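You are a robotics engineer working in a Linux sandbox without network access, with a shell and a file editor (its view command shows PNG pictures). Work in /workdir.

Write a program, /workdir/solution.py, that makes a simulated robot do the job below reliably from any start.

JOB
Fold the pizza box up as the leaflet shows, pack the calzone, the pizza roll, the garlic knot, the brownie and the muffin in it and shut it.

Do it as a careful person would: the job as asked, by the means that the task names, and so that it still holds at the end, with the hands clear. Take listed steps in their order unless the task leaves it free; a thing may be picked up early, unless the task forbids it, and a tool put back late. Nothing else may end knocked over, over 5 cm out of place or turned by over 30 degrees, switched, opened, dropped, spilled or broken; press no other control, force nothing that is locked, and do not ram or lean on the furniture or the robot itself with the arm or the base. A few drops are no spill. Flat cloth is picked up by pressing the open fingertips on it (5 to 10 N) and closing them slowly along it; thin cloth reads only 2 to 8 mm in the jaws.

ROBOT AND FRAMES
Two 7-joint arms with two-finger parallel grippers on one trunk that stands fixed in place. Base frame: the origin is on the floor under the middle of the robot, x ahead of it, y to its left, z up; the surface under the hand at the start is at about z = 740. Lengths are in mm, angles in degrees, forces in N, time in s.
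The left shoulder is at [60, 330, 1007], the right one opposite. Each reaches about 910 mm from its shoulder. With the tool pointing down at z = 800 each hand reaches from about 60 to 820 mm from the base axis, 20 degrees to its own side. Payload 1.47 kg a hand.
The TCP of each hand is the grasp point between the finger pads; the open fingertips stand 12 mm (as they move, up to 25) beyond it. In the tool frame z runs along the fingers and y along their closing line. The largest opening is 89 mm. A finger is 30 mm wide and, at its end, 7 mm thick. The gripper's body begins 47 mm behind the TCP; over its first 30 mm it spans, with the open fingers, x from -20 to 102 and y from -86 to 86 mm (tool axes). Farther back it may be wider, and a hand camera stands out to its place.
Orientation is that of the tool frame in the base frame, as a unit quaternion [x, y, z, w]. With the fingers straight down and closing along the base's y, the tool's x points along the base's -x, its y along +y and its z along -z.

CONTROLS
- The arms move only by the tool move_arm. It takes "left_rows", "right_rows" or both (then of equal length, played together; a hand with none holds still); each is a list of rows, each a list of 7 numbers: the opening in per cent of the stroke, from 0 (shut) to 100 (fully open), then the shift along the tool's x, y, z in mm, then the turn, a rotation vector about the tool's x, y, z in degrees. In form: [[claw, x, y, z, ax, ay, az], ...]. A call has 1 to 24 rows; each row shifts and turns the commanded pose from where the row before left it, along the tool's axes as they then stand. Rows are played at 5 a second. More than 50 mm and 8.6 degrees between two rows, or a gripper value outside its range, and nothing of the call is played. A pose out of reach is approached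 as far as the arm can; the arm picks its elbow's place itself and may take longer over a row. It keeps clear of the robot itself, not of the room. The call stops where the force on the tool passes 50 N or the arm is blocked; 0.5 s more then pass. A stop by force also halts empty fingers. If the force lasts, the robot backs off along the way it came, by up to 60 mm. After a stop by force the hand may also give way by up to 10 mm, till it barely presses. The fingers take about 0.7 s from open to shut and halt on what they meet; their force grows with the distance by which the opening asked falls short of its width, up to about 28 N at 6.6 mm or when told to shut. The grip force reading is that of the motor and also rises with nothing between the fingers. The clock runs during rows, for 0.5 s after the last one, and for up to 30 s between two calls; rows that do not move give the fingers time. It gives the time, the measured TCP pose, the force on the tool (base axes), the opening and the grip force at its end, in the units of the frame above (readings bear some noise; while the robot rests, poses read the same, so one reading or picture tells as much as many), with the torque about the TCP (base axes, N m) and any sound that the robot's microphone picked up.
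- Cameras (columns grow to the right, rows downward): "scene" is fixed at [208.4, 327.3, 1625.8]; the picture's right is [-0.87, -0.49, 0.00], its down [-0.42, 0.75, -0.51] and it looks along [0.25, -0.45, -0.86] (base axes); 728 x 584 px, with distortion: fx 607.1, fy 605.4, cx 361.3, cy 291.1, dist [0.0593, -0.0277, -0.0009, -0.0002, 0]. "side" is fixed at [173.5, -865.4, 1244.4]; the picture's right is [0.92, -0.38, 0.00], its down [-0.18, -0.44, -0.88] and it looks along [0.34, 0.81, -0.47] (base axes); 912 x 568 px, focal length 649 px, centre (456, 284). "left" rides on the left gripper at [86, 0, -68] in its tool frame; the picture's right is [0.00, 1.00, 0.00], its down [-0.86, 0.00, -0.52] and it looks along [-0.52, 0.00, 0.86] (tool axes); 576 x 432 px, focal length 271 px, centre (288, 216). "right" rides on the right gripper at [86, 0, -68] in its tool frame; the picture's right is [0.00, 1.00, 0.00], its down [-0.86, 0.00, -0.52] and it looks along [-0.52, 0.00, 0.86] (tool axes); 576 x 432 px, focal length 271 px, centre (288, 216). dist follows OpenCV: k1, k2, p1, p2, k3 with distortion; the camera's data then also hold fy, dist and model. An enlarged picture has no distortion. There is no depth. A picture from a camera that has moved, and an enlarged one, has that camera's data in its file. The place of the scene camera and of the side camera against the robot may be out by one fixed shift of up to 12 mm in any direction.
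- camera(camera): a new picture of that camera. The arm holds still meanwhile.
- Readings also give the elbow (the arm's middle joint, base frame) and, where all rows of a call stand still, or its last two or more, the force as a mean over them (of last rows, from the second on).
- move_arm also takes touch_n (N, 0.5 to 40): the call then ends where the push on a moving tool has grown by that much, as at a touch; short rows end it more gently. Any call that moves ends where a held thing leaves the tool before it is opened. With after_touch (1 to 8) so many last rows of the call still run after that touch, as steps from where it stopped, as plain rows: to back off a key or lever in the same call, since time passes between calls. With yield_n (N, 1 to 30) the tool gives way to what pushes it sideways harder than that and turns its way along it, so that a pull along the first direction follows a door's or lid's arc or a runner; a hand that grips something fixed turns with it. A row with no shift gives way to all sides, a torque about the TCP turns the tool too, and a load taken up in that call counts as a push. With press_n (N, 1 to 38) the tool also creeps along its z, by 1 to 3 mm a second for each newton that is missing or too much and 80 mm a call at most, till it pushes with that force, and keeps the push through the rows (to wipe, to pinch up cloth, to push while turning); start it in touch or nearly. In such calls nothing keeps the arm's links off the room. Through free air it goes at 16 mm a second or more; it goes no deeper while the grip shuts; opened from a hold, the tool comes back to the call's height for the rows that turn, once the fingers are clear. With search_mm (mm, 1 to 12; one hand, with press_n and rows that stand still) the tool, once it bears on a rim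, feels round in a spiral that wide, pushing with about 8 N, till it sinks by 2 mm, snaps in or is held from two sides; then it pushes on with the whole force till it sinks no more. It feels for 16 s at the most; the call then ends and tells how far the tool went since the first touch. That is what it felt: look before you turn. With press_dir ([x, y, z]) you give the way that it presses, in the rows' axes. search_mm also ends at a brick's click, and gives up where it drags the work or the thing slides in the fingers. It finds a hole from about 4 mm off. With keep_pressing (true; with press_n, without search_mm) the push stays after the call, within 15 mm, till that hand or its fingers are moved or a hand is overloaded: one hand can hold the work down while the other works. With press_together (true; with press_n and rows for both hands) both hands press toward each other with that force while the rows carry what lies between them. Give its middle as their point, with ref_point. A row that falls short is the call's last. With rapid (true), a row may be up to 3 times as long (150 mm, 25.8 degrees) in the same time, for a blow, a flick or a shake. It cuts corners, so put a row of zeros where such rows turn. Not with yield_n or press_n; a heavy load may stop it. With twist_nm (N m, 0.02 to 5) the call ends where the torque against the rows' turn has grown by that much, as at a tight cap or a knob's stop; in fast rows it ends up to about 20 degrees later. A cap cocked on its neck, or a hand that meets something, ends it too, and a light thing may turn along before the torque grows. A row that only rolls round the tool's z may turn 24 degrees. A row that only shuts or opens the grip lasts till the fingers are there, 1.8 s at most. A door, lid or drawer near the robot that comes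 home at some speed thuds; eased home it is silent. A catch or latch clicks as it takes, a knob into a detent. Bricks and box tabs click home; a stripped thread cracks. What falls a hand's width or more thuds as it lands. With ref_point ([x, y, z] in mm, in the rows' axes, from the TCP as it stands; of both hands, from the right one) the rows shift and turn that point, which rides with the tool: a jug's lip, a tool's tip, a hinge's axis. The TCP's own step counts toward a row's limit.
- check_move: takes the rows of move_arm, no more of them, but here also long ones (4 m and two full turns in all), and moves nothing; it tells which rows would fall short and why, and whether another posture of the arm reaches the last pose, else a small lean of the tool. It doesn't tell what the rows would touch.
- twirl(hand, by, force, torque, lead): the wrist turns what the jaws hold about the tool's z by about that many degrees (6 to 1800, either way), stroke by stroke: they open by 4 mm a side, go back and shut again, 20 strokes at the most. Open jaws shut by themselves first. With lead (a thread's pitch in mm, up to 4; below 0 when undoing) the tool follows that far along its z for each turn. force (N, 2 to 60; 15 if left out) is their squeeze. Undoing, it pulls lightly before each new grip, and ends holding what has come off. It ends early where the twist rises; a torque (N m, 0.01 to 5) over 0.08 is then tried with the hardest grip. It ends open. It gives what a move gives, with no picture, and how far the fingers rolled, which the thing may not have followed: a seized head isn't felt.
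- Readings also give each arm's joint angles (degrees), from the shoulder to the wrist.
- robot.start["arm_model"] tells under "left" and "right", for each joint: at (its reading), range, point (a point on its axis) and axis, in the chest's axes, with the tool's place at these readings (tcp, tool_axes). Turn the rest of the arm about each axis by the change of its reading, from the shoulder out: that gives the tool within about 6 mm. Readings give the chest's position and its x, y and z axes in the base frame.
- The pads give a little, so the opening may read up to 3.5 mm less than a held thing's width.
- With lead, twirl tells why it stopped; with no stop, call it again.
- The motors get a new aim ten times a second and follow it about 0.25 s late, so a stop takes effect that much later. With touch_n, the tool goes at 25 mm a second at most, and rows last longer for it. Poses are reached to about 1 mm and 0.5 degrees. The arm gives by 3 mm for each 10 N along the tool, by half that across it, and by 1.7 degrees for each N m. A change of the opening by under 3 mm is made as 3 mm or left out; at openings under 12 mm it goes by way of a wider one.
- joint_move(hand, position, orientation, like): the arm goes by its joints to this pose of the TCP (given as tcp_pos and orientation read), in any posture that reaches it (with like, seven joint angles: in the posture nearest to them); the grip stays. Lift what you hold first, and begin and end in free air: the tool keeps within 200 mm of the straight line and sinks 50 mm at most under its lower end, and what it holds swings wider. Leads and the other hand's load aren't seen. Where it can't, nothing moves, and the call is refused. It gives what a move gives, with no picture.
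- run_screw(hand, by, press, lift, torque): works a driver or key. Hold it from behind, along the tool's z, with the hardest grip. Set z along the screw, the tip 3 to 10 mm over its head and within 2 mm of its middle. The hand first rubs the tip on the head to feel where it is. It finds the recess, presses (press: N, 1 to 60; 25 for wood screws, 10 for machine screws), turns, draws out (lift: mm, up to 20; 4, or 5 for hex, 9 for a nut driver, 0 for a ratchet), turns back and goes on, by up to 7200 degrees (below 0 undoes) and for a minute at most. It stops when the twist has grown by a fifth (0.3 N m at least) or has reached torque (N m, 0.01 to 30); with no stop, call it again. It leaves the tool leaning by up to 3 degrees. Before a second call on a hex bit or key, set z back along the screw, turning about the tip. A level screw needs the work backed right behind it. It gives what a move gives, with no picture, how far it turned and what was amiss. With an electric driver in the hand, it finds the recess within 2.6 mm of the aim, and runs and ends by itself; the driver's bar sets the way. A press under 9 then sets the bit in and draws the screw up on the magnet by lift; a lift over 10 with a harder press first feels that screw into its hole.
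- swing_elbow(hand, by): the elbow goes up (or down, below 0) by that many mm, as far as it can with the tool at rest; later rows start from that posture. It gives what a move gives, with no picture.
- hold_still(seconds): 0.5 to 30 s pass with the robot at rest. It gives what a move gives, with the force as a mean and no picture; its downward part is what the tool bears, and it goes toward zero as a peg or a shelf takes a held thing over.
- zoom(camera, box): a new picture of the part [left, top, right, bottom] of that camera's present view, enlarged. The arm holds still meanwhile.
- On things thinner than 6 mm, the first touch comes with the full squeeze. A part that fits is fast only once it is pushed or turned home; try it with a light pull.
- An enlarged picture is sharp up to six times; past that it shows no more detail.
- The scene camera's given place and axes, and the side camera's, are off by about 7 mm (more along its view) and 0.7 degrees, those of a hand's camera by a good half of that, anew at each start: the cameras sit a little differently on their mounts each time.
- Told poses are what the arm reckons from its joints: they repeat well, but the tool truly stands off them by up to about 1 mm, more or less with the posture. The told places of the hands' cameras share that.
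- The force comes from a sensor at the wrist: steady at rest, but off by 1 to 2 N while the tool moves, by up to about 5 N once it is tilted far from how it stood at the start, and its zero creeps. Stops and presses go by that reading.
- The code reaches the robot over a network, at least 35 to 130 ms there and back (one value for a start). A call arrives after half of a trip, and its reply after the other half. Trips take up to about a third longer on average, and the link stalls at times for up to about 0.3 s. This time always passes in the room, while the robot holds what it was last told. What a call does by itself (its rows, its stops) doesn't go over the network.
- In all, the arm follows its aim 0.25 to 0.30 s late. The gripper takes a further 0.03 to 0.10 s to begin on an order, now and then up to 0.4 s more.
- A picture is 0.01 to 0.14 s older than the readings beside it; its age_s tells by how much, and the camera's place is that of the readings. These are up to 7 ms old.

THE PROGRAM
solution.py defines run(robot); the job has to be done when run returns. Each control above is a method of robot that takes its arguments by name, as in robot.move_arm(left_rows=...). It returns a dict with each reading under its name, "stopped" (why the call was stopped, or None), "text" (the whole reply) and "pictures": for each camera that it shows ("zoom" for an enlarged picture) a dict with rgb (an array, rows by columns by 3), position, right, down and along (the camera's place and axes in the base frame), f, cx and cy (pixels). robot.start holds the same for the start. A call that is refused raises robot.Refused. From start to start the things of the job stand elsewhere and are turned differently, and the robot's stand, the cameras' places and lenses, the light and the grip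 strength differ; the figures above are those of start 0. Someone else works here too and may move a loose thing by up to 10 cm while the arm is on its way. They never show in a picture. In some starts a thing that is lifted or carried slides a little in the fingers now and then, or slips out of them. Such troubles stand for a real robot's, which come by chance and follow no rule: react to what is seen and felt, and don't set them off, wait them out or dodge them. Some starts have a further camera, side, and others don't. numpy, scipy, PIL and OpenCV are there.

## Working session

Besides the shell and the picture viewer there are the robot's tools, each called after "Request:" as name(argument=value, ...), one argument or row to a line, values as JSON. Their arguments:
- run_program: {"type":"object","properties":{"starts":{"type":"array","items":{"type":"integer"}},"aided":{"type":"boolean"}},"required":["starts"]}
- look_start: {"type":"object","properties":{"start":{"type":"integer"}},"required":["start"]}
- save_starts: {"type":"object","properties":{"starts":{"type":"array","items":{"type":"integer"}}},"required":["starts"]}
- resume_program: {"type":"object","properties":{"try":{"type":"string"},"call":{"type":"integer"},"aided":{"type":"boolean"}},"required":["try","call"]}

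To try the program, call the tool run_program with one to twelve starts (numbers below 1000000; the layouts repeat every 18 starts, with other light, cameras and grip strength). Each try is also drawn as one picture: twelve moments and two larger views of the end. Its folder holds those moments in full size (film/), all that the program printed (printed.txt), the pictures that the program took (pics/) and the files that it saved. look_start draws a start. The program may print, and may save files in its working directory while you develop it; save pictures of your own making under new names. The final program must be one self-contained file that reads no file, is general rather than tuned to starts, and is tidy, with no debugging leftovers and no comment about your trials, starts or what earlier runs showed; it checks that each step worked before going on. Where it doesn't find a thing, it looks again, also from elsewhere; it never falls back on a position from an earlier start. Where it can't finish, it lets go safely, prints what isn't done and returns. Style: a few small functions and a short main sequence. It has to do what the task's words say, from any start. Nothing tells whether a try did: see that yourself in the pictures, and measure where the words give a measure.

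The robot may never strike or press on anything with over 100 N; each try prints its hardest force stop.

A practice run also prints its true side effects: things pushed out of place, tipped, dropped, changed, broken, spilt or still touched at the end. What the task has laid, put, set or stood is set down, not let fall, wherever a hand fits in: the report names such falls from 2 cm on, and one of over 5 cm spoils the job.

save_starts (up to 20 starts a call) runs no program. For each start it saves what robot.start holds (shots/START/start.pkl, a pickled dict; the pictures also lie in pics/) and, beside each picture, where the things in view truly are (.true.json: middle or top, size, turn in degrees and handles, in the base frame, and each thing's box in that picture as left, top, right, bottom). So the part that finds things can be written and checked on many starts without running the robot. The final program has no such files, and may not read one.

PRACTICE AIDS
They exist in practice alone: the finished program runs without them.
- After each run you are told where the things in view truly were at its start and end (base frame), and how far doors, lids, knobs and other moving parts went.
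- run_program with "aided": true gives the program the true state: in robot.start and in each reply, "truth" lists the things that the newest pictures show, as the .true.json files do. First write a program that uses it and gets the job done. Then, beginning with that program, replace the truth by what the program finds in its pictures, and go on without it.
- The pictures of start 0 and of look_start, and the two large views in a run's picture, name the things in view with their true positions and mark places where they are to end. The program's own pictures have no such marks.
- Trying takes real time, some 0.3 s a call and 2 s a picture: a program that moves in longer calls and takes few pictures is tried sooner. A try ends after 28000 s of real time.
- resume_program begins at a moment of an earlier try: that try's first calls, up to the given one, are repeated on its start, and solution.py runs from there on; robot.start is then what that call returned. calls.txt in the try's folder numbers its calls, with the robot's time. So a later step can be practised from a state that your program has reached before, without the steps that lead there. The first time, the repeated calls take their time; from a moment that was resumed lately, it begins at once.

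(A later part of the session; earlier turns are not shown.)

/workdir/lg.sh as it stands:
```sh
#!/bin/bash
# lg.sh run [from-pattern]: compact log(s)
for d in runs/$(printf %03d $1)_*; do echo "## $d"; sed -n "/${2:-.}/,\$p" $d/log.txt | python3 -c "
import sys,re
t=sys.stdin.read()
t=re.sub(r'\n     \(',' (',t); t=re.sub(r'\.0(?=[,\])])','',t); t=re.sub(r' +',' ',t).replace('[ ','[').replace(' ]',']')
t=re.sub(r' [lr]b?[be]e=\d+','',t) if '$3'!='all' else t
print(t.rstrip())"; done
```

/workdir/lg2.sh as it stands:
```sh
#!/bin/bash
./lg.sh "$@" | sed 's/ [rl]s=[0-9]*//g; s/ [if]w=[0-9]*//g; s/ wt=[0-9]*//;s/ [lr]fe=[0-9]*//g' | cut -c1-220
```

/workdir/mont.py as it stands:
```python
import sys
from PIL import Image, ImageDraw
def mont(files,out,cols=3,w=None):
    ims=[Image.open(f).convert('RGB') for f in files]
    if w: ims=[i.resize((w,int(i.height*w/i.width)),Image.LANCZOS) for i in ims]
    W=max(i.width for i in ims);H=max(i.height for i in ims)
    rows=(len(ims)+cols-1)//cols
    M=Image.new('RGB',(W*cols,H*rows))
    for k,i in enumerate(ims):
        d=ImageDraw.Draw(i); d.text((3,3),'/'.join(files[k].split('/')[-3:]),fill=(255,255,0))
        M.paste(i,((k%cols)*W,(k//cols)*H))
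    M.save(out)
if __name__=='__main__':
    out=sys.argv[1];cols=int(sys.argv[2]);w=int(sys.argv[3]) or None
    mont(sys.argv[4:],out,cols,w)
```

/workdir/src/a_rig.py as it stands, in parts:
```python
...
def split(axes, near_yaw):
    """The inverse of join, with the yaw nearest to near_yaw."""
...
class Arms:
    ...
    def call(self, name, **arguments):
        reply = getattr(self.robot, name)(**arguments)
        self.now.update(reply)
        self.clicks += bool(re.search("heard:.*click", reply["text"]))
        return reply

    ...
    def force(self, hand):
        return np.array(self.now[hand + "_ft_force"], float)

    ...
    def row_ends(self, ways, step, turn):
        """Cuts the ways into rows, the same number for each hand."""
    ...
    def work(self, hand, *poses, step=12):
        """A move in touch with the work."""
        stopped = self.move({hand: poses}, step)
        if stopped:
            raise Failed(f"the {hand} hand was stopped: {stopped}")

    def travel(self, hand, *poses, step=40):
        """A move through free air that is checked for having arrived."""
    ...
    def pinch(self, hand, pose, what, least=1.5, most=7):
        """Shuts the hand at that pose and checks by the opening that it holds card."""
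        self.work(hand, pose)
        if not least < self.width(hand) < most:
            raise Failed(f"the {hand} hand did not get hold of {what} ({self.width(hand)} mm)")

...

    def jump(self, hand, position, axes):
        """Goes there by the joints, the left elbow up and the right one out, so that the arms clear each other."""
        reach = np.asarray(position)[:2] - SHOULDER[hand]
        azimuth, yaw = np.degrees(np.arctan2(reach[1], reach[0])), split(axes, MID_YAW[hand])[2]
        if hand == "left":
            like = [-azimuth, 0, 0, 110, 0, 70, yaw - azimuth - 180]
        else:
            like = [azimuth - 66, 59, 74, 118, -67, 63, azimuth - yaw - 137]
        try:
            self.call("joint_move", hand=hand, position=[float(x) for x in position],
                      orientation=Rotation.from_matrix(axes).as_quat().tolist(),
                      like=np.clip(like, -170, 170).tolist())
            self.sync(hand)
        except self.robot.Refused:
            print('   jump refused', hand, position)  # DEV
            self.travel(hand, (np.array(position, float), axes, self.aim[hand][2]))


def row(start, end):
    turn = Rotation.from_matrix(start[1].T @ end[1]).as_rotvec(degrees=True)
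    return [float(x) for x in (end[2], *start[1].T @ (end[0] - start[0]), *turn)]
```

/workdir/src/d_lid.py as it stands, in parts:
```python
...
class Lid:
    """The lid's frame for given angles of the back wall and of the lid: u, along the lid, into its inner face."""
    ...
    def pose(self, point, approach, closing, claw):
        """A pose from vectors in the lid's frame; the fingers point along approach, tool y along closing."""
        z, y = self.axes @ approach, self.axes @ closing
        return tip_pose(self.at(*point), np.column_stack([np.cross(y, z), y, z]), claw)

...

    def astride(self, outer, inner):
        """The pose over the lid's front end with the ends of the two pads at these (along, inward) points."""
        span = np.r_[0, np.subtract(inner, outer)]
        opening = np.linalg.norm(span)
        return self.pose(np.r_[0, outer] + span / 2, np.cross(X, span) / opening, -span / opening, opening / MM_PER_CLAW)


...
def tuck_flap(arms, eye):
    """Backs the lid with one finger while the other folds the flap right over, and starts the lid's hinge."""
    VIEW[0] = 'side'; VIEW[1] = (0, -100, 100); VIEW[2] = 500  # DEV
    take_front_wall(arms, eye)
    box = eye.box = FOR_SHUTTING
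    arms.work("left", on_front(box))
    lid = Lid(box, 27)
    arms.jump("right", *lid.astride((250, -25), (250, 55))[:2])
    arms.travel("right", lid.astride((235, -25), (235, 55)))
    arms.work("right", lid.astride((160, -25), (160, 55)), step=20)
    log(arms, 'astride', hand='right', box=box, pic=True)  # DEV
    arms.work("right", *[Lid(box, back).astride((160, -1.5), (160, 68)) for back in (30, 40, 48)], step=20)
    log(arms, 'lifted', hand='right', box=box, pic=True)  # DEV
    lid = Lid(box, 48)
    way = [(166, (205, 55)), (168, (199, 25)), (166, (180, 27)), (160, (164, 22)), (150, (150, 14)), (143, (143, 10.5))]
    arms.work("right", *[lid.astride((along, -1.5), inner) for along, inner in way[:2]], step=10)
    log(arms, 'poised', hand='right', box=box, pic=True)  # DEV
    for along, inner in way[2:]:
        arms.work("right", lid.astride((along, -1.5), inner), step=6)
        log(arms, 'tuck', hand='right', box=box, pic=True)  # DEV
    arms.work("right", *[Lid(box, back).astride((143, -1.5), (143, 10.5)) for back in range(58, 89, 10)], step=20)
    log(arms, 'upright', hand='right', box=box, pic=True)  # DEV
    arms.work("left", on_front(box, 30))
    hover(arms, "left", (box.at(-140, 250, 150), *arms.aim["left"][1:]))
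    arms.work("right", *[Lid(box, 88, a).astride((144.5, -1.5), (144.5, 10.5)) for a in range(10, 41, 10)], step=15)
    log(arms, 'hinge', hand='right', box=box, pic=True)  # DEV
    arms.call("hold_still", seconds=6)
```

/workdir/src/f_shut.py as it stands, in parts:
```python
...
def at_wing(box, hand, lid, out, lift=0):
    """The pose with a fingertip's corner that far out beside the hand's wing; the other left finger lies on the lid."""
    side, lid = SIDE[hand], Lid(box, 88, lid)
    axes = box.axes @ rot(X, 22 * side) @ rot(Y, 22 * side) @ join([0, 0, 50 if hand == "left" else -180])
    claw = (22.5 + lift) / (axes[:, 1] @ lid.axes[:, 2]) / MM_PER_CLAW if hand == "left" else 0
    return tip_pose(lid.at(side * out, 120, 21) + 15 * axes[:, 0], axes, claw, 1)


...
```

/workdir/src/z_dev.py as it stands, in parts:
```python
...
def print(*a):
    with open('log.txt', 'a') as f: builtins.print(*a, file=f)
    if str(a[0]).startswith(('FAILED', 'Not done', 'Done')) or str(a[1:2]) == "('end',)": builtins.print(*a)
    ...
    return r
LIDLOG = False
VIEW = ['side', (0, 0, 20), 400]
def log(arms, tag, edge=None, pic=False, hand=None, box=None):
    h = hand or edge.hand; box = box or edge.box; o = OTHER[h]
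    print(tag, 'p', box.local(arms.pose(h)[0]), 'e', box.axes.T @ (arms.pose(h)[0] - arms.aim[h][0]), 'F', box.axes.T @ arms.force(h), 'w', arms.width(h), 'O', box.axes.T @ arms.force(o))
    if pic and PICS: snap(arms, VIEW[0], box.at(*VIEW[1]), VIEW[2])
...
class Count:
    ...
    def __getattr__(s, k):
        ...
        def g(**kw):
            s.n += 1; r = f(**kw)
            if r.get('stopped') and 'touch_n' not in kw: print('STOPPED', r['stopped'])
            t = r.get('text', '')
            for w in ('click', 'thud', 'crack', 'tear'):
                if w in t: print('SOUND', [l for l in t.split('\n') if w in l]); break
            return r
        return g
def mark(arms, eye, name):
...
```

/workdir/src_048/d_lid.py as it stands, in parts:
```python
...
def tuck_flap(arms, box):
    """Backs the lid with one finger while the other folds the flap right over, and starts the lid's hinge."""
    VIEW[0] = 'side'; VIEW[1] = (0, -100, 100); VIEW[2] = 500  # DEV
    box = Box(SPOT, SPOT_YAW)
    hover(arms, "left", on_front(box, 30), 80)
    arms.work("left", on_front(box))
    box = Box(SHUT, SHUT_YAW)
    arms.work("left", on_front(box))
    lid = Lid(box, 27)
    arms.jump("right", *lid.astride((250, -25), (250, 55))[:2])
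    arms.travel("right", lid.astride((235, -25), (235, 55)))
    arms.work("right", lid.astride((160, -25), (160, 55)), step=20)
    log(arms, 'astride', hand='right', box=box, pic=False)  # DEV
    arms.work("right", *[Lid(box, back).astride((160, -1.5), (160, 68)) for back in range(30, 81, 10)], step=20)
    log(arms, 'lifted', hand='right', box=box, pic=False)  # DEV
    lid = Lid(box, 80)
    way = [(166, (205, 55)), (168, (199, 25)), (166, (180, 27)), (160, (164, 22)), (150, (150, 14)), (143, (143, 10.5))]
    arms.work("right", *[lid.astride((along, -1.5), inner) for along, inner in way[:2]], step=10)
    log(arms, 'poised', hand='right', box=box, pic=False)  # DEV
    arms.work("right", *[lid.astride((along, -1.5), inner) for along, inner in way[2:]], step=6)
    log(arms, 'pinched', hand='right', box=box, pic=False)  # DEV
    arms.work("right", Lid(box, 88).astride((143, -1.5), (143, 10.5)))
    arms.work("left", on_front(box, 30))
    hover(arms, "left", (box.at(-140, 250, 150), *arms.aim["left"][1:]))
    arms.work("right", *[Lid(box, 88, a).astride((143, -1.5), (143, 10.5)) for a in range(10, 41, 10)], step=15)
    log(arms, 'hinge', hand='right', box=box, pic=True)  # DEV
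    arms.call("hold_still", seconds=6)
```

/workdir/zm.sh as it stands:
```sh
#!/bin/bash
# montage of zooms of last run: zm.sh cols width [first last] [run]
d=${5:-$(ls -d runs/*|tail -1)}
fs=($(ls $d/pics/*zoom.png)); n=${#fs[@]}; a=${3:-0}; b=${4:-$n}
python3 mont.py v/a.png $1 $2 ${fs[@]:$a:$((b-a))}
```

```bash
cd /workdir && ./lg2.sh 68; ./zm.sh 6 266 >/dev/null
```

```text
## runs/068_start22
state 260 [445.3803759687356, -109.04558735198485, 15.767217171460121]
== tuck_flap call 260 t 469.0
astride p [1.2 -280.7 113.7] e [1.2 0.8 -0.2] F [-0.3 -0.2 0.1] w 80.4 O [0.3 -0.4 0.1] ([441, -76, 741], 177, 0) lf=65 lid=6 rlw=60 llw=60
 bw~21 lid 6
lifted p [1.2 -216.5 187.6] e [1.2 1. -0.8] F [-0.2 -0.3 0.] w 70.0 O [0.3 -0.5 0.2] ([441, -76, 742], 177, 0) lf=65 lid=12 rlw=60 llw=60
 bw~38 lid 12
poised p [1.2 -260.3 176.6] e [1.2 0.3 -0.5] F [-0.4 -0. 0.1] w 41.2 O [0.3 -0.2 -0.2] ([441, -76, 742], 177, 0) lf=65 lid=10 rlw=60 llw=60
 bw~40 lid 10
tuck p [1.4 -251.6 179.4] e [1.4 0.1 -0.2] F [-0.2 -1. 0.7] w 31.6 O [0.3 0.1 0.3] ([441, -75, 741], 177, 0) lf=87 lid=11 llw=60 rlw=60
 bw~40 lid 11
tuck p [1.4 -243.3 177.2] e [1.4 -0.2 1.1] F [-0.4 -2.8 3.4] w 25.2 O [0. 1.4 0.2] ([441, -75, 741], 177, 0) lf=121 lid=13 llw=60 rlw=60
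 bw~38 lid 13
tuck p [1.1 -235.3 169.] e [1.1 0. 1.3] F [0.2 -3.1 3.5] w 16.1 O [-0.7 2.7 1.8] ([441, -75, 741], 177, 0) lf=152 lid=16 llw=60 rlw=60
 bw~36 lid 16
STOPPED stopped in row 2 (right hand): the held thing left the tool; the commanded pose is now the measured one
tuck p [0.8 -232.9 162.2] e [0.8 -1. 0.8] F [0.5 -2.4 2.4] w 13.2 O [-0.3 0.8 0.1] ([441, -75, 741], 177, 0) lf=163 lid=12 rlw=60 llw=60
 bw~38 lid 12
upright p [0.3 -96.2 212.3] e [0.3 0.7 -0.3] F [0.8 -1. -0.6] w 13.2 O [-0.4 0.6 0.1] ([442, -76, 742], 177, 0) lf=163 lid=18 rlw=60 llw=60
 bw~74 lid 18
hinge p [0.1 12.7 174.8] e [0.1 0.3 -0.5] F [-0.3 -0.8 1.2] w 13.2 O [0. -0.4 -0.1] ([441, -63, 741], 178, 0) lf=165 lid=34 rlw=60 llw=60 bw=91
 bw~90 lid 34
 after ([442, -63, 741], 178, 0) lf=166 lid=34 llw=60 rlw=60 bw=91
 bw~90 lid 34
== guide_wings call 288 t 504.8
holds p [-125.1 -20.8 158.7] e [-14.5 -4.3 2.6] F [0.2 -0.7 -1.] w 46.8 O [0.4 -0.5 1.] ([441, -63, 741], 178, 0) lf=166 rlw=60 lid=33 llw=60
 bw~91 lid 33
free p [-125.4 -20.8 158.8] e [-14.8 -4.3 2.7] F [0.1 -0.6 -0.9] w 46.8 O [0.2 -0.8 0.5] ([441, -58, 741], 177, 0) lf=98 rlw=60 lid=27 llw=60 bw=90
 bw~90 lid 27
beside p [145.5 -12.2 141.4] e [0.5 -0.8 -0.5] F [0.1 -0.4 0.5] w 0.0 O [-0.6 -0.8 -0.5] ([457, -46, 741], 171, 0) rlw=60 llw=60 lid=23 lf=98 bw=76
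 bw~76 lid 23
in p [101.8 -11.8 141.5] e [0.7 -0.3 -0.4] F [3. -0. -0.2] w 0.0 O [-3.2 -1. -0.1] ([469, -44, 742], 169, 0) rlw=90 llw=91 lid=24 lf=98 bw=70
 bw~70 lid 24
arc p [103.1 10.4 108.8] e [2. -0.6 2.8] F [4.3 0.1 4.5] w 0.0 O [-2.4 -1.4 -0.6] ([469, -44, 741], 169, 0) rlw=86 llw=91 lid=69 lf=132
 bw~41 lid 69
arc p [102.9 20.5 80.] e [1.8 1.5 4.8] F [1.4 1.9 9.6] w 0.0 O [-3. 1.3 5.] ([466, -46, 741], 170, 0) rlw=81 llw=87 lid=86
 bw~25 lid 86
out p [118.4 18.7 74.1] e [0.3 -0.3 -1.1] F [0. -0.1 0.4] w 0.0 O [0. -0.6 -0.6] ([468, -49, 741], 170, 0) rlw=60 llw=61
SHORT left [-14.9 -3.4 2.3] 0.2424186347842373 [18.5, -2.5, 33, 149.4, -35.6, 2.6, -41.8]
free p [-99.8 13.4 130.6] e [0.4 0.4 0.6] F [0. -0.7 -0.8] w 34.4 O [0.1 -0.3 0.1] ([468, -49, 741], 170, 0) llw=61 rlw=60 lf=98 lid=42 bw=38
 bw~39 lid 42
 after ([468, -49, 741], 170, 0) llw=61 rlw=60 lf=98 lid=42 bw=38
 bw~39 lid 42
== press_lid call 309 t 530.2
press p [0.5 51.1 85.1] e [0.5 1.1 0.7] F [0.3 -0.5 0.] w 0.0 O [0. -0.3 0.2] ([468, -49, 741], 170, 0) llw=61 lf=98 bw=38
press p [0.4 51.1 69.3] e [0.4 1.1 0.9] F [0.2 -0.3 -0.1] w 0.0 O [0. -0.3 0.2] ([468, -49, 741], 170, 0) llw=61 bw=38 lf=98
free p [0.2 50.9 151.4] e [0.2 0.9 1.4] F [0.1 0. -0.2] w 0.0 O [0. -0.3 0.3] ([468, -49, 741], 170, 0) llw=61 lf=98 lid=42 rlw=60
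 bw~39 lid 42
free p [0.4 50.5 151.1] e [0.4 0.5 1.1] F [0. -0.4 -0.2] w 0.0 O [0.1 -0.3 0.2] ([468, -49, 741], 170, 0) llw=61 lf=98 lid=42 rlw=60
 bw~39 lid 42
 after ([468, -49, 741], 170, 0) llw=61 lf=98 lid=42 rlw=60
 bw~39 lid 42
== end call 320 t 557.4
```

View /workdir/v/a.png

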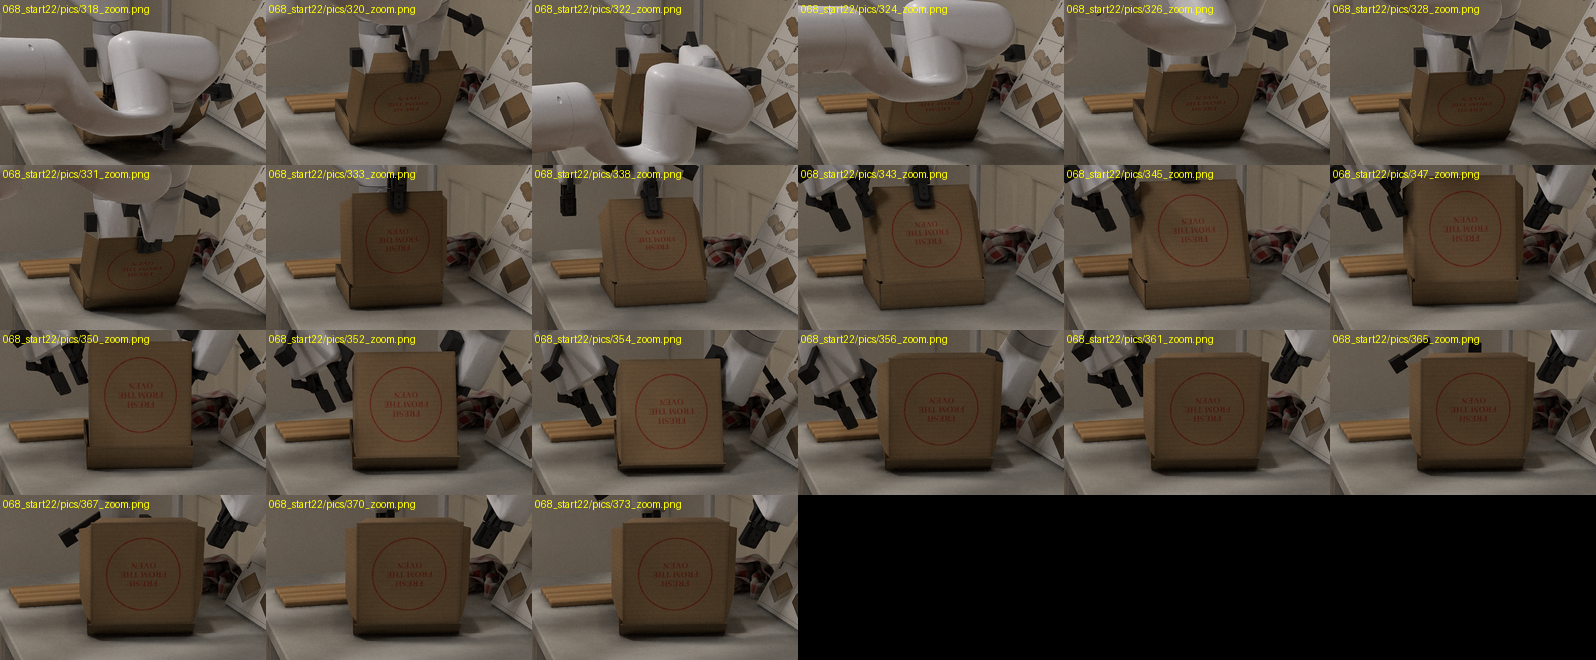

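```bash
cd /workdir && cat kin.py | head -70; cat mk.py; sed -n 1,200p src/c_fold.py | grep -n "def hover" -B22 -A28
```

```text
import pickle,numpy as np,sys
from scipy.spatial.transform import Rotation as Rot
from scipy.optimize import least_squares
np.set_printoptions(precision=0,suppress=True,linewidth=200)
M=pickle.load(open('/workdir/shots/16/start.pkl','rb'))['arm_model']
def fk(h,q):
    m=M[h]; R=np.eye(3); t=np.array([0,0,1007.]); P=[];A=[]
    for p,a,q0,qi in zip(m['point'],m['axis'],m['at'],q):
        p=np.array(p);a=np.array(a); P.append(R@p+t); A.append(R@a)
        r=Rot.from_rotvec(a*(qi-q0),degrees=True).as_matrix(); t=t+R@(p-r@p); R=R@r
    return R@np.array(m['tcp'])+t, R@np.array(m['tool_axes']).T, P, A
def chain(h,q):
    p,R,P,A=fk(h,q)
    a5=A[4]*np.sign(A[4]@(P[4]-P[3]))
    return np.array([P[1],P[2],P[3],P[4]-a5*342.5,P[4],P[6]-R[:,2]*97,P[6],p-R[:,2]*60])
def dense(c): return np.concatenate([np.linspace(a,b,12) for a,b in zip(c,c[1:])])
def gap(ql,qr,skip=True):
    a=dense(chain('left',ql));b=dense(chain('right',qr)); D=np.linalg.norm(a[:,None]-b[None],axis=2)
    if skip: D[60:,60:]=999
    i,j=np.unravel_index(D.argmin(),D.shape); return round(D.min()),int(i//12),int(j//12)
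def swing(h,q):
    p,R,P,A=fk(h,q); w=P[4]-P[1]; w/=np.linalg.norm(w); e=P[3]-P[1]; up=np.array([0,0,1.])-w*w[2]; up/=np.linalg.norm(up)
    s=np.cross(w,up)*(1 if h=='right' else -1)
    return np.degrees(np.arctan2(e@s,e@up))
def ik(h,p,R,q0,sw=None):
    def f(q):
        a,b,_,_=fk(h,q)
        return np.r_[a-p,Rot.from_matrix(R.T@b).as_rotvec(degrees=True)*5,(swing(h,q)-sw)*0.5 if sw is not None else 0,(q-q0)*0.002]
    r=least_squares(f,q0); return r.x,np.linalg.norm(r.fun[:6])
def margin(h,q):
    r=np.array(M[h]['range']); m=np.minimum(q-r[:,0],r[:,1]-q); return round(m.min()),int(m.argmin()+1)
if __name__=='__main__':
    L=[82.7,56.0,-30.8,66.7,27.8,64.3,141.5]
    for R in ([18.4,21.9,1.7,124.3,-0.9,33.8,111.0],[-38.6,43.2,61.9,120.5,-52.3,49.6,145.5],[-46.2,59.0,74.4,118.7,-67.4,63.2,153.0],[-48.9,71.1,81.6,118.0,-76.6,74.1,156.1]):
        print(gap(L,R),swing('right',R),fk('right',R)[0],swing('left',L))
    print(chain('left',L),chain('right',R))
#!/usr/bin/env python3
"""mk.py step1,step2 [run-number state-name] [--nopics]: builds a dev solution.py"""
import sys,glob,json
a=[x for x in sys.argv[1:] if not x.startswith('--')]
ALL='find_blank raise_far_wall draw_home raise_near_wall fold_ears raise_front_wall lock_front_wall raise_back_wall fold_far_wing fold_near_wing fold_flap pack tuck_flap guide_wings press_lid'.split()
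steps=a[0].split(','); st=None
if '..' in a[0]:
    p,q=a[0].split('..'); steps=ALL[ALL.index(p) if p else 0:ALL.index(q)+1 if q else None]
if len(a)>1:
    st=[]; name=a[2] if len(a)>2 else steps[0]
    for one in a[1].split(','):
        for d in sorted(glob.glob('runs/%03d_*%s'%(int(one.split(':')[0]),'start'+one.split(':')[1] if ':' in one else ''))):
            f=glob.glob(d+'/**/state_%s.json'%name,recursive=True)
            if f: st.append(json.load(open(f[0]))); print('resume',d[5:],st[-1]['n'])
s=''.join(open(f).read() for f in sorted(glob.glob('src/[a-z]_*.py')) if 'main' not in f)
open('solution.py','w').write(s+'STEPS=%r\nSTATES=%r\nPICS=%r\n'%(steps,st,'--nopics' not in sys.argv))
12-
13-    def __init__(self, box, hand, out, yaw=None):
14-        self.box, self.hand, self.out, self.floor = box, hand, out, 0.0
15-        self.yaw = -90 * SIDE[hand] if yaw is None else yaw
16-        self.along = np.abs(np.cross(Z, out))
17-
18-    def pose(self, out, z, claw, lean=0, along=0, finger=1):
19-        """finger is 1 for the outer pad, -1 for the inner one, 0 for their middle; lean tips the hand outward."""
20-        axes = rot(np.cross(Z, self.out), lean) @ join([0, 0, self.yaw])
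21-        point = self.box.at(*(self.out * out + self.along * along + Z * (z + self.floor)))
22-        return tip_pose(point, self.box.axes @ axes, claw, finger * np.sign(axes[:, 1] @ self.out))
23-
24-    def push(self, arms):
25-        """The force with which the hand pushes inward."""
26-        return arms.force(self.hand) @ self.box.axes @ self.out
27-
28-
29-def rise(arms, hand, height=90):
30-    """Takes the hand straight up until its TCP is that high over the table."""
31-    arms.travel(hand, arms.shifted(hand, Z * max(0, TABLE + height - arms.aim[hand][0][2])))
32-
33-
34:def hover(arms, hand, pose, height=90):
35-    """Goes up, across and down to the pose."""
36-    level = max(TABLE + height, pose[0][2])
37-    up = arms.shifted(hand, Z * max(0, level - arms.aim[hand][0][2]))
38-    arms.travel(hand, up, (np.r_[pose[0][:2], level], *pose[1:]), pose)
39-
40-
41-def press_down(arms, hand, newtons):
42-    """Presses on the card under the fingertips without dragging it."""
43-    away = np.r_[arms.aim[hand][0][:2] - SHOULDER[hand], 0]
44-    arms.work(hand, arms.shifted(hand, -newtons * (Z / 2.2 + 0.2 * away / np.linalg.norm(away))), step=4)
45-
46-
47-def brace(arms, edge, out):
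48-    """Sets the outer finger on the table against the card's edge and the inner finger on the card."""
49-    hover(arms, edge.hand, edge.pose(out + 4, 10, 100, 1.5))
50-    arms.touch(edge.hand, -16 * Z)
51-    arms.work(edge.hand, arms.shifted(edge.hand, edge.box.axes @ edge.out * -4))
52-
53-
54-def pry_up(arms, edge, hinge, length, height):
55-    """Lifts a flat panel's edge that high with a pad pressed against it, so that it stays a little off the table."""
56-    hand, rim, newtons = edge.hand, hinge + length, 14.5
57-    aim, outward = np.array([rim - newtons / 1.7, -0.5]), np.array([1, 0])
58-    arms.work(hand, edge.pose(rim + 5, -0.7, 60, 5))
59-    arms.work(hand, edge.pose(*aim, 60, 5), step=3)
60-    for stroke in range(9):
61-        lifted = aim[1] + arms.pose(hand)[0][2] - arms.aim[hand][0][2]
62-        log(arms, 'arc %.1f' % lifted, edge)  # DEV
```

```bash
cd /workdir && cat > src/y_exp.py <<'E'


def why(arms, eye):
    box = eye.box
    print('q', arms.now['left_joint angles'], arms.now['right_joint angles'])
    arms.travel("left", at_wing(box, "left", 40, 180, 10))
    print('q', arms.now['left_joint angles'])
    ends = arms.row_ends({"left": [at_wing(box, "left", 40, 104, 10), at_wing(box, "left", 40, 104)]}, 12, 8)["left"]
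    print(arms.robot.check_move(left_rows=[row(a, b) for a, b in zip(ends, ends[1:])])['text'])
    print(arms.robot.move_arm(left_rows=[row(a, b) for a, b in zip(ends, ends[1:])])['text'][:1500])
E
./mk.py why 68 guide_wings
```

```text
resume 068_start22 288
```

Request:
resume_program(
  try="068_start22",
  call=288,
  aided=true,
)

```text
start 22: the program ran to its end; ended at 512 s after 4 calls; force stops 0; side effects: pizza box lid is still touched; pizza box flap is still touched; picture: runs/069_start22/film.png
truly, at the start (base frame, mm): pizza box middle [351.0, -175.0, 741.0], turned -179.0 degrees; calzone middle [315.0, 192.0, 764.0], turned -89.0 degrees; pizza box inside top [351.0, -176.0, 743.0], turned -179.0 degrees; pizza roll middle [417.0, 196.0, 763.0], turned -89.0 degrees; garlic knot middle [519.0, 197.0, 763.0], turned -89.0 degrees; brownie middle [367.0, 123.0, 763.0], turned -89.0 degrees; muffin middle [469.0, 125.0, 766.0], turned -89.0 degrees; pizza box left front ear middle [459.0, -54.0, 741.0], turned to -0.0 degrees (shut 90.0, open 0.0); pizza box left side middle [462.0, -172.0, 741.0], turned to 0.0 degrees (shut 90.0, open 0.0); pizza box front wall middle [349.0, -59.0, 741.0], turned to -0.0 degrees (shut 90.0, open 0.0); pizza box wall top middle [348.0, -34.0, 741.0], turned to 0.0 degrees (shut 90.0, open 0.0); pizza box inner wall middle [348.0, -9.0, 741.0], turned to 0.0 degrees (shut 90.0, open 0.0); pizza box right front ear middle [238.0, -59.0, 741.0], turned to -0.0 degrees (shut 90.0, open 0.0); bread board middle [417.0, 160.0, 746.0], turned -89.0 degrees; pizza box left back ear middle [464.0, -287.0, 741.0], turned to 0.0 degrees (shut 90.0, open 0.0); pizza box right side middle [240.0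, -177.0, 741.0], turned to 0.0 degrees (shut 90.0, open 0.0)
truly, at the end (base frame, mm): pizza box middle [441.0, -63.0, 741.0], turned 178.0 degrees; calzone middle [438.0, -66.0, 755.0], turned -93.0 degrees; pizza box inside top [441.0, -64.0, 743.0], turned 178.0 degrees; pizza roll middle [390.0, -107.0, 754.0], turned -92.0 degrees; garlic knot middle [486.0, -110.0, 754.0], turned -92.0 degrees; brownie middle [395.0, -25.0, 754.0], turned -93.0 degrees; muffin middle [490.0, -31.0, 757.0], turned -93.0 degrees; pizza box lid flap middle [441.0, -63.0, 916.0], turned to 165.7 degrees (shut 90.0, open 0.0); pizza box right lid wing middle [347.0, -89.0, 853.0], turned to 59.8 degrees (shut 90.0, open 0.0); pizza box lid middle [440.0, -106.0, 858.0], turned to 33.4 degrees (shut 90.0, open 0.0); pizza box left lid wing middle [533.0, -97.0, 853.0], turned to 60.3 degrees (shut 90.0, open 0.0); pizza box right side middle [352.0, -59.0, 763.0], turned to 88.6 degrees (shut 90.0, open 0.0); pizza box wall top middle [445.0, 28.0, 785.0], turned to 81.7 degrees (shut 90.0, open 0.0); pizza box right back ear middle [373.0, -151.0, 763.0], turned to 90.0 degrees (shut 90.0, open 0.0); pizza box inner wall middle [445.0, 25.0, 764.0], turned to 97.2 degrees (shut 90.0, open 0.0); pizza box left side middle [531.0, -66.0, 763.0], turned to 88.6 degrees (shut 90.0, open 0.0)
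truly, parts that move: pizza box left front ear turns from 90 (shut) to 0 (open) degrees: -0 at the start, -0 to -0 on the way, -0 at the end; pizza box left side turns from 90 (shut) to 0 (open) degrees: 0 at the start, 0 to 88.7 on the way, 88.6 at the end; pizza box front wall turns from 90 (shut) to 0 (open) degrees: -0 at the start, -0 to 89.6 on the way, 89.4 at the end; pizza box wall top turns from 90 (shut) to 0 (open) degrees: 0 at the start, 0 to 83.7 on the way, 81.7 at the end; pizza box inner wall turns from 90 (shut) to 0 (open) degrees: 0 at the start, 0 to 97.2 on the way, 97.2 at the end; pizza box right front ear turns from 90 (shut) to 0 (open) degrees: -0 at the start, -0 to -0 on the way, -0 at the end; pizza box left back ear turns from 90 (shut) to 0 (open) degrees: 0 at the start, 0 to 87.9 on the way, 87.9 at the end; pizza box right side turns from 90 (shut) to 0 (open) degrees: 0 at the start, 0 to 88.8 on the way, 88.6 at the end
== end call 292 t 510.1
```

```bash
cd /workdir && cat runs/069*/log.txt | cut -c1-700
```

```text
state 288 [440.0, -75.0, -3.0]
== why call 288 t 504.9
q [6.0, -32.2, 24.4, 157.4, 16.1, 53.6, 14.2] [-86.1, -40.4, 119.2, 95.8, 4.3, 86.6, 33.9]
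q [22.9, -11.9, 42.9, 151.1, -16.8, 9.2, -45.3]
left hand would fall short: row 6, 7 (row 6: the arm would meet the other arm; short by 10.0 mm and 0.0 degrees; another posture of the arm reaches the last pose)
clock: 512.1
left_tcp_pos: [314.3, -89.0, 898.9]
left_orientation: [-0.42, 0.868, -0.251, 0.083]
left_ft_force: [0.0, -0.7, -0.8]
left_ft_torque: [0.04, -0.06, 0.04]
left_gripper_width: 46.8
left_gripper_force: 0.0
left_joint angles: [16.5, -4.7, 41.2, 145.8, -23.2, 8.3, -47.8]
left_elbow: [65.0, 292.1, 1302.0]
left hand out of reach, approached as far as the arm can: row 6 (row 6: the arm would meet the other arm; short by 10.0 mm and 0.0 degrees)
right_tcp_pos: [440.9, -62.1, 914.8]
right_orientation: [0.945, -0.022, -0.009, 0.326]
right_ft_force: [0.3, -0.3, 0.9]
right_ft_torque: [0.1, 0.12, -0.01]
right_gripper_width: 13.2
right_gripper_force: 2.0
right_joint angles: [-86.1, -40.4, 119.2, 95.8, 4.3, 86.7, 33.9]
right_elbow: [92.0, -118.0, 1213.0]
left joints allow a turn about the tool's z of: [130.0, -290.0]
chest position: [0.0, -0.1, 1007.1]
chest axes: [[1.0, 0.0, 0.0], [0.0, 1.0, 0.0], [0.0, 0.0, 1.0]]
    after ([441.0, -63.0, 741.0], 178.0, 0) lf=166 rlw=60 lid=33 llw=60 rs=89 wt=82 rbe=90 iw=97 ls=89
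        bw~91 lid 33
== end call 292 t 510.1
```

```bash
cd /workdir && rm src/y_exp.py && python3 - <<'E'
p='src/d_lid.py'; s=open(p).read()
s=s.replace("144.5","142")
s=s.replace("""    for along, inner in way[2:]:
        arms.work("right", lid.astride((along, -1.5), inner), step=6)
        log(arms, 'tuck', hand='right', box=box, pic=True)  # DEV
""","""    arms.work("right", *[lid.astride((along, -1.5), inner) for along, inner in way[2:]], step=6)
    log(arms, 'tuck', hand='right', box=box, pic=True)  # DEV
    arms.swing_elbow("right", 1000)
""")
s=s.replace("""    log(arms, 'upright', hand='right', box=box, pic=True)  # DEV
""","""    log(arms, 'upright', hand='right', box=box, pic=True)  # DEV
    arms.swing_elbow("right", 1080)
""")
s=s.replace("""    log(arms, 'poised', hand='right', box=box, pic=True)  # DEV
""","")
s=s.replace("""    log(arms, 'lifted', hand='right', box=box, pic=True)  # DEV
""","""    log(arms, 'lifted', hand='right', box=box, pic=False)  # DEV
""")
open(p,'w').write(s)
p='src/a_rig.py'; s=open(p).read()
s=s.replace("""    def jump(self""","""    def swing_elbow(self, hand, height):
        \"\"\"Lowers the elbow to that height, out of the other arm's way.\"\"\"
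        over = self.now[hand + "_elbow"][2] - height
        print('   elbow', self.now[hand + "_elbow"])  # DEV
        if over > 20:
            self.call("swing_elbow", hand=hand, by=-over)
            print('   elbow', self.now[hand + "_elbow"], self.now[hand + '_joint angles'])  # DEV

    def jump(self""")
open(p,'w').write(s)
p='src/z_dev.py'; s=open(p).read()
s=s.replace("""            t = r.get('text', '')
""","""            t = r.get('text', '')
            for l in t.split('\\n'):
                if 'out of reach' in l: print('REACH', l[:11], l[l.find('can:') + 4:][:130])
""")
s=s.replace("""'O', box.axes.T @ arms.force(o))""","""'O', box.axes.T @ arms.force(o), *(ELBOW and ('Rel', arms.now['right_elbow'])))""").replace("LIDLOG = False","LIDLOG = False\nELBOW = (1,)")
open(p,'w').write(s)
E
./mk.py tuck_flap..press_lid 66 tuck_flap
```

```text
resume 066_start22 260
```

Request:
resume_program(
  try="066_start22",
  call=260,
  aided=true,
)

```text
start 22: the program ran to its end; ended at 556 s after 53 calls; force stops 0; side effects: pizza box right dust is still touched; picture: runs/070_start22/film.png
truly, at the start (base frame, mm): pizza box middle [351.0, -175.0, 741.0], turned -179.0 degrees; calzone middle [315.0, 192.0, 764.0], turned -89.0 degrees; pizza box inside top [351.0, -176.0, 743.0], turned -179.0 degrees; pizza roll middle [417.0, 196.0, 763.0], turned -89.0 degrees; garlic knot middle [519.0, 197.0, 763.0], turned -89.0 degrees; brownie middle [367.0, 123.0, 763.0], turned -89.0 degrees; muffin middle [469.0, 125.0, 766.0], turned -89.0 degrees; pizza box left front ear middle [459.0, -54.0, 741.0], turned to -0.0 degrees (shut 90.0, open 0.0); pizza box left side middle [462.0, -172.0, 741.0], turned to 0.0 degrees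 (shut 90.0, open 0.0); pizza box front wall middle [349.0, -59.0, 741.0], turned to -0.0 degrees (shut 90.0, open 0.0); pizza box wall top middle [348.0, -34.0, 741.0], turned to 0.0 degrees (shut 90.0, open 0.0); pizza box inner wall middle [348.0, -9.0, 741.0], turned to 0.0 degrees (shut 90.0, open 0.0); pizza box right front ear middle [238.0, -59.0, 741.0], turned to -0.0 degrees (shut 90.0, open 0.0); bread board middle [417.0, 160.0, 746.0], turned -89.0 degrees; pizza box left back ear middle [464.0, -287.0, 741.0], turned to 0.0 degrees (shut 90.0, open 0.0); pizza box right side middle [240.0, -177.0, 741.0], turned to 0.0 degrees (shut 90.0, open 0.0)
truly, at the end (base frame, mm): pizza box middle [567.0, -17.0, 741.0], turned 168.0 degrees; calzone middle [563.0, -19.0, 755.0], turned -103.0 degrees; pizza box inside top [567.0, -19.0, 743.0], turned 168.0 degrees; pizza roll middle [508.0, -55.0, 754.0], turned -100.0 degrees; garlic knot middle [604.0, -72.0, 754.0], turned -100.0 degrees; brownie middle [526.0, 27.0, 754.0], turned -101.0 degrees; muffin middle [622.0, 8.0, 757.0], turned -104.0 degrees; pizza box right lid wing middle [461.0, -73.0, 870.0], turned to 60.1 degrees (shut 90.0, open 0.0); pizza box lid middle [548.0, -107.0, 869.0], turned to 30.8 degrees (shut 90.0, open 0.0); pizza box left lid wing middle [641.0, -111.0, 870.0], turned to 63.5 degrees (shut 90.0, open 0.0); pizza box lid flap middle [555.0, -75.0, 951.0], turned to 99.3 degrees (shut 90.0, open 0.0); pizza box right side middle [480.0, 2.0, 763.0], turned to 88.5 degrees (shut 90.0, open 0.0); pizza box right back ear middle [485.0, -93.0, 763.0], turned to 87.7 degrees (shut 90.0, open 0.0); pizza box left back ear middle [612.0, -120.0, 763.0], turned to 87.7 degrees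 (shut 90.0, open 0.0); pizza box back wall middle [546.0, -116.0, 762.0], turned to 70.0 degrees (shut 90.0, open 0.0); pizza box leaflet middle [762.0, -193.0, 873.0], turned -90.0 degrees
truly, parts that move: pizza box left front ear turns from 90 (shut) to 0 (open) degrees: -0 at the start, -0 to -0 on the way, -0 at the end; pizza box left side turns from 90 (shut) to 0 (open) degrees: 0 at the start, 0 to 88.7 on the way, 88.5 at the end; pizza box front wall turns from 90 (shut) to 0 (open) degrees: -0 at the start, -0 to 89.6 on the way, 89.4 at the end; pizza box wall top turns from 90 (shut) to 0 (open) degrees: 0 at the start, 0 to 83.7 on the way, 81.6 at the end; pizza box inner wall turns from 90 (shut) to 0 (open) degrees: 0 at the start, 0 to 97.3 on the way, 97.3 at the end; pizza box right front ear turns from 90 (shut) to 0 (open) degrees: -0 at the start, -0 to -0 on the way, -0 at the end; pizza box left back ear turns from 90 (shut) to 0 (open) degrees: 0 at the start, 0 to 90.2 on the way, 87.7 at the end; pizza box right side turns from 90 (shut) to 0 (open) degrees: 0 at the start, 0 to 88.8 on the way, 88.5 at the end
== end call 313 t 556.0
```

```bash
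cd /workdir && ./lg2.sh 70; ./zm.sh 6 266 >/dev/null
```

```text
## runs/070_start22
state 260 [445.3803759687356, -109.04558735198485, 15.767217171460121]
== tuck_flap call 260 t 469.0
astride p [0.5 -281. 113.9] e [0.5 0.5 0.] F [-0.2 -0.2 0.3] w 80.4 O [-0.1 0.1 0.2] Rel [-7, -620.1, 1006] ([441, -76, 742], 177, 0) lf=65 lid=6 rlw=60 llw=60
 bw~21 lid 6
lifted p [1.3 -217.1 187.8] e [1.3 0.4 -0.6] F [-0.1 -0.5 0.2] w 70.0 O [0. -0.1 0.2] Rel [26, -608.8, 1104.1]
tuck p [1.5 -232.1 162.2] e [1.5 -0.2 0.8] F [0.5 -2.9 2.9] w 12.8 O [0.1 2.3 -0.2] Rel [19, -600, 1125.1] ([441, -75, 741], 177, 0) lf=163 lid=15 rlw=60 llw=60
 bw~37 lid 15
 elbow [19, -600, 1125.1]
 elbow [32.1, -625.8, 998.9] [-105.4, 93.3, 99.2, 139.5, -51.3, 72.9, 34.8]
upright p [1.5 -96.2 212.1] e [1.5 0.7 -0.5] F [-0.1 -1.1 -0.4] w 12.8 O [0.5 0.6 0.1] Rel [189.2, -526, 1189.9] ([441, -75, 742], 177, 0) lf=163 lid=18 rlw=60 llw=60
 bw~74 lid 18
 elbow [189.2, -526, 1189.9]
 elbow [254, -543, 1080] [-57.1, 80.1, 115.8, 125.2, -65.8, 102.4, 76.7]
hinge p [2.1 11.4 173.5] e [2.1 0.5 0.1] F [1.3 -0. 1.6] w 12.8 O [0.2 0. -0.5] Rel [322.8, -301, 1144] ([443, -61, 741], 177, 0) lf=166 lid=33 llw=60 rlw=60 bw=90
 bw~90 lid 33
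 after ([443, -61, 741], 177, 0) lf=166 lid=33 llw=60 rlw=60 bw=91
 bw~90 lid 33
== guide_wings call 281 t 503.0
holds p [-110.8 -16.6 155.2] e [-0.2 -0.1 -0.9] F [0.1 -0.7 -0.7] w 32.4 O [0.4 -0.3 0.9] Rel [322.9, -301.9, 1144] ([443, -61, 741], 177, 0) lf=166 rlw=60 lid=33 llw=60
 bw~91 lid 33
free p [-111.1 -17. 155.6] e [-0.5 -0.5 -0.5] F [0.1 -1.3 -0.4] w 32.4 O [0.4 -0.4 0.4] Rel [320.1, -342.2, 1150.9] ([443, -61, 741], 176, 0) lf=100 rlw=60 lid=30 llw=60 bw=91
 bw~91 lid 30
beside p [147.4 -11.5 141.3] e [2.4 -0.1 -0.6] F [0.2 -0.1 0.3] w 0.0 O [-0. -1.1 -0.1] Rel [338.8, -433, 1023] ([442, -59, 741], 175, 0) rlw=60 llw=60 lid=29 lf=100 bw=91
 bw~91 lid 29
in p [105.3 -12.5 141.3] e [4.3 -1.1 -0.6] F [4.7 0.3 -1.] w 0.0 O [-5.2 -1.3 1.] Rel [325.1, -466.4, 1012.9] ([451, -56, 741], 172, 0) llw=112 rlw=80 lid=28 lf=100 bw=89
 bw~89 lid 28
arc p [104.6 10. 105.7] e [3.6 -1. -0.3] F [2.9 -0.4 0.5] w 0.0 O [-4.5 -3.3 9.7] Rel [330, -455.1, 1001.2] ([450, -59, 741], 171, 0) llw=109 rlw=82 lid=44 lf=100
 bw~91 lid 44
arc p [103.7 18.5 75.1] e [2.6 -0.6 -0.1] F [2.3 0.2 0.9] w 0.0 O [-1.3 -7.6 21.5] Rel [332.1, -449.7, 987] ([457, -49, 741], 165, 0) rlw=78 llw=100 lid=44 lf=100
 bw~90 lid 44
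STOPPED stopped in row 3 (left hand): the held thing left the tool; the commanded pose is now the measured one
out p [117.5 19.7 75.5] e [-0.5 0.7 0.3] F [0.1 -0.3 0.] w 0.0 O [0.6 -1.8 1.1] Rel [336, -440, 991.9] ([456, -28, 741], 160, 0) llw=64 rlw=60 lid=43 bw=91 lf=100
 bw~90 lid 43
free p [-100.5 13.1 128.6] e [-0.3 0.1 -1.4] F [-0.2 -1.4 -0.9] w 36.0 O [0. -0.2 0.1] Rel [320.2, -469.9, 1038.9] ([457, -27, 741], 159, 0) rlw=60 lid=31 llw=64 lf=99 bw=85
 bw~85 lid 31
 after ([457, -27, 741], 159, 0) rlw=60 lid=31 llw=64 lf=99 bw=85
 bw~85 lid 31
== press_lid call 302 t 529.0
press p [-0.3 50.5 83.9] e [-0.3 0.5 -0.5] F [-0.8 -0.8 0.1] w 0.0 O [-0.1 -0.3 0.2] Rel [319.9, -471, 1039.8] ([560, -23, 741], 164, 0) rlw=71 lid=37 llw=64 bw=90 lf=99
 bw~90 lid 37
press p [-0.5 50. 68.] e [-0.5 0. -0.4] F [-0.5 -0.4 0.6] w 0.0 O [0. -0.3 0.2] Rel [319.9, -471, 1039.8] ([561, -23, 741], 165, 0) rlw=68 lid=40 llw=64 bw=90 lf=99
 bw~90 lid 40
free p [-0.5 50.7 150.3] e [-0.5 0.7 0.3] F [-0.6 -0.3 0.4] w 0.0 O [-0.1 -0.4 0.2] Rel [319.9, -471, 1039.8] ([567, -17, 741], 168, 0) rlw=60 lid=30 llw=64 lf=99 bw=70
 bw~70 lid 30
free p [-0.1 50.4 150.] e [-0.1 0.4 0.] F [-0.2 -0.5 0.9] w 0.0 O [0. -0.2 0.2] Rel [319.9, -471, 1039.8] ([567, -17, 741], 168, 0) rlw=60 lid=31 llw=64 lf=99 bw=70
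 bw~70 lid 31
 after ([567, -17, 741], 168, 0) rlw=60 lid=31 llw=64 lf=99 bw=70
 bw~70 lid 31
== end call 313 t 556.0
```

View /workdir/v/a.png

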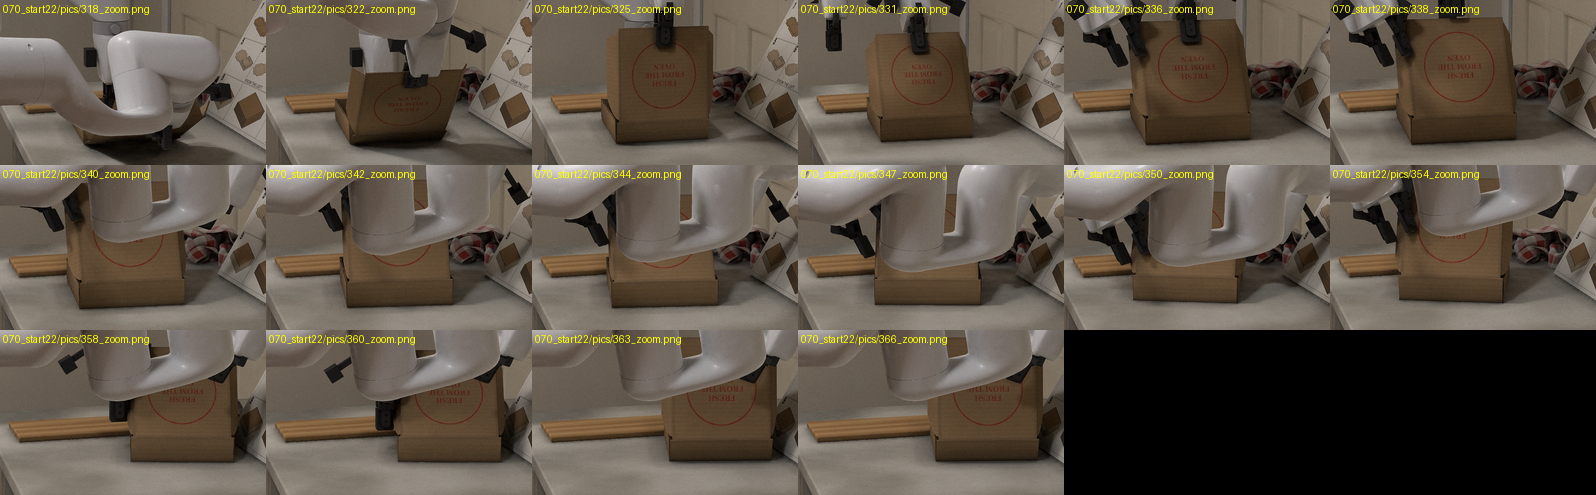

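```bash
cd /workdir && python3 - <<'E'
p='src/d_lid.py'; s=open(p).read()
s=s.replace("""    def astride(self, outer, inner):""","""    def on_end(self, along):
        \"\"\"The firm grip on the lid's front end with the flap folded onto it.\"\"\"
        return self.pose((0, along, 3.5), -Y, -Z, 0)

    def astride(self, outer, inner):""")
s=s.replace("""    log(arms, 'tuck', hand='right', box=box, pic=True)  # DEV
    arms.swing_elbow("right", 1000)
    arms.work("right", *[Lid(box, back).astride((143, -1.5), (143, 10.5)) for back in range(58, 89, 10)], step=20)
""","""    arms.pinch("right", lid.on_end(143), "the lid", 5, 16)
    log(arms, 'tuck', hand='right', box=box, pic=True)  # DEV
    arms.work("right", *[Lid(box, back).on_end(143) for back in range(58, 89, 10)], step=20)
""")
s=s.replace("""Lid(box, 88, a).astride((142, -1.5), (142, 10.5))""","""Lid(box, 88, a).on_end(146)""")
s=s.replace("""arms.swing_elbow("right", 1080)""","""arms.swing_elbow("right", 1120)""")
open(p,'w').write(s)
p='src/f_shut.py'; s=open(p).read()
s=s.replace("78)","72)")
open(p,'w').write(s)
E
./mk.py tuck_flap..guide_wings 66 tuck_flap
```

```text
resume 066_start22 260
```

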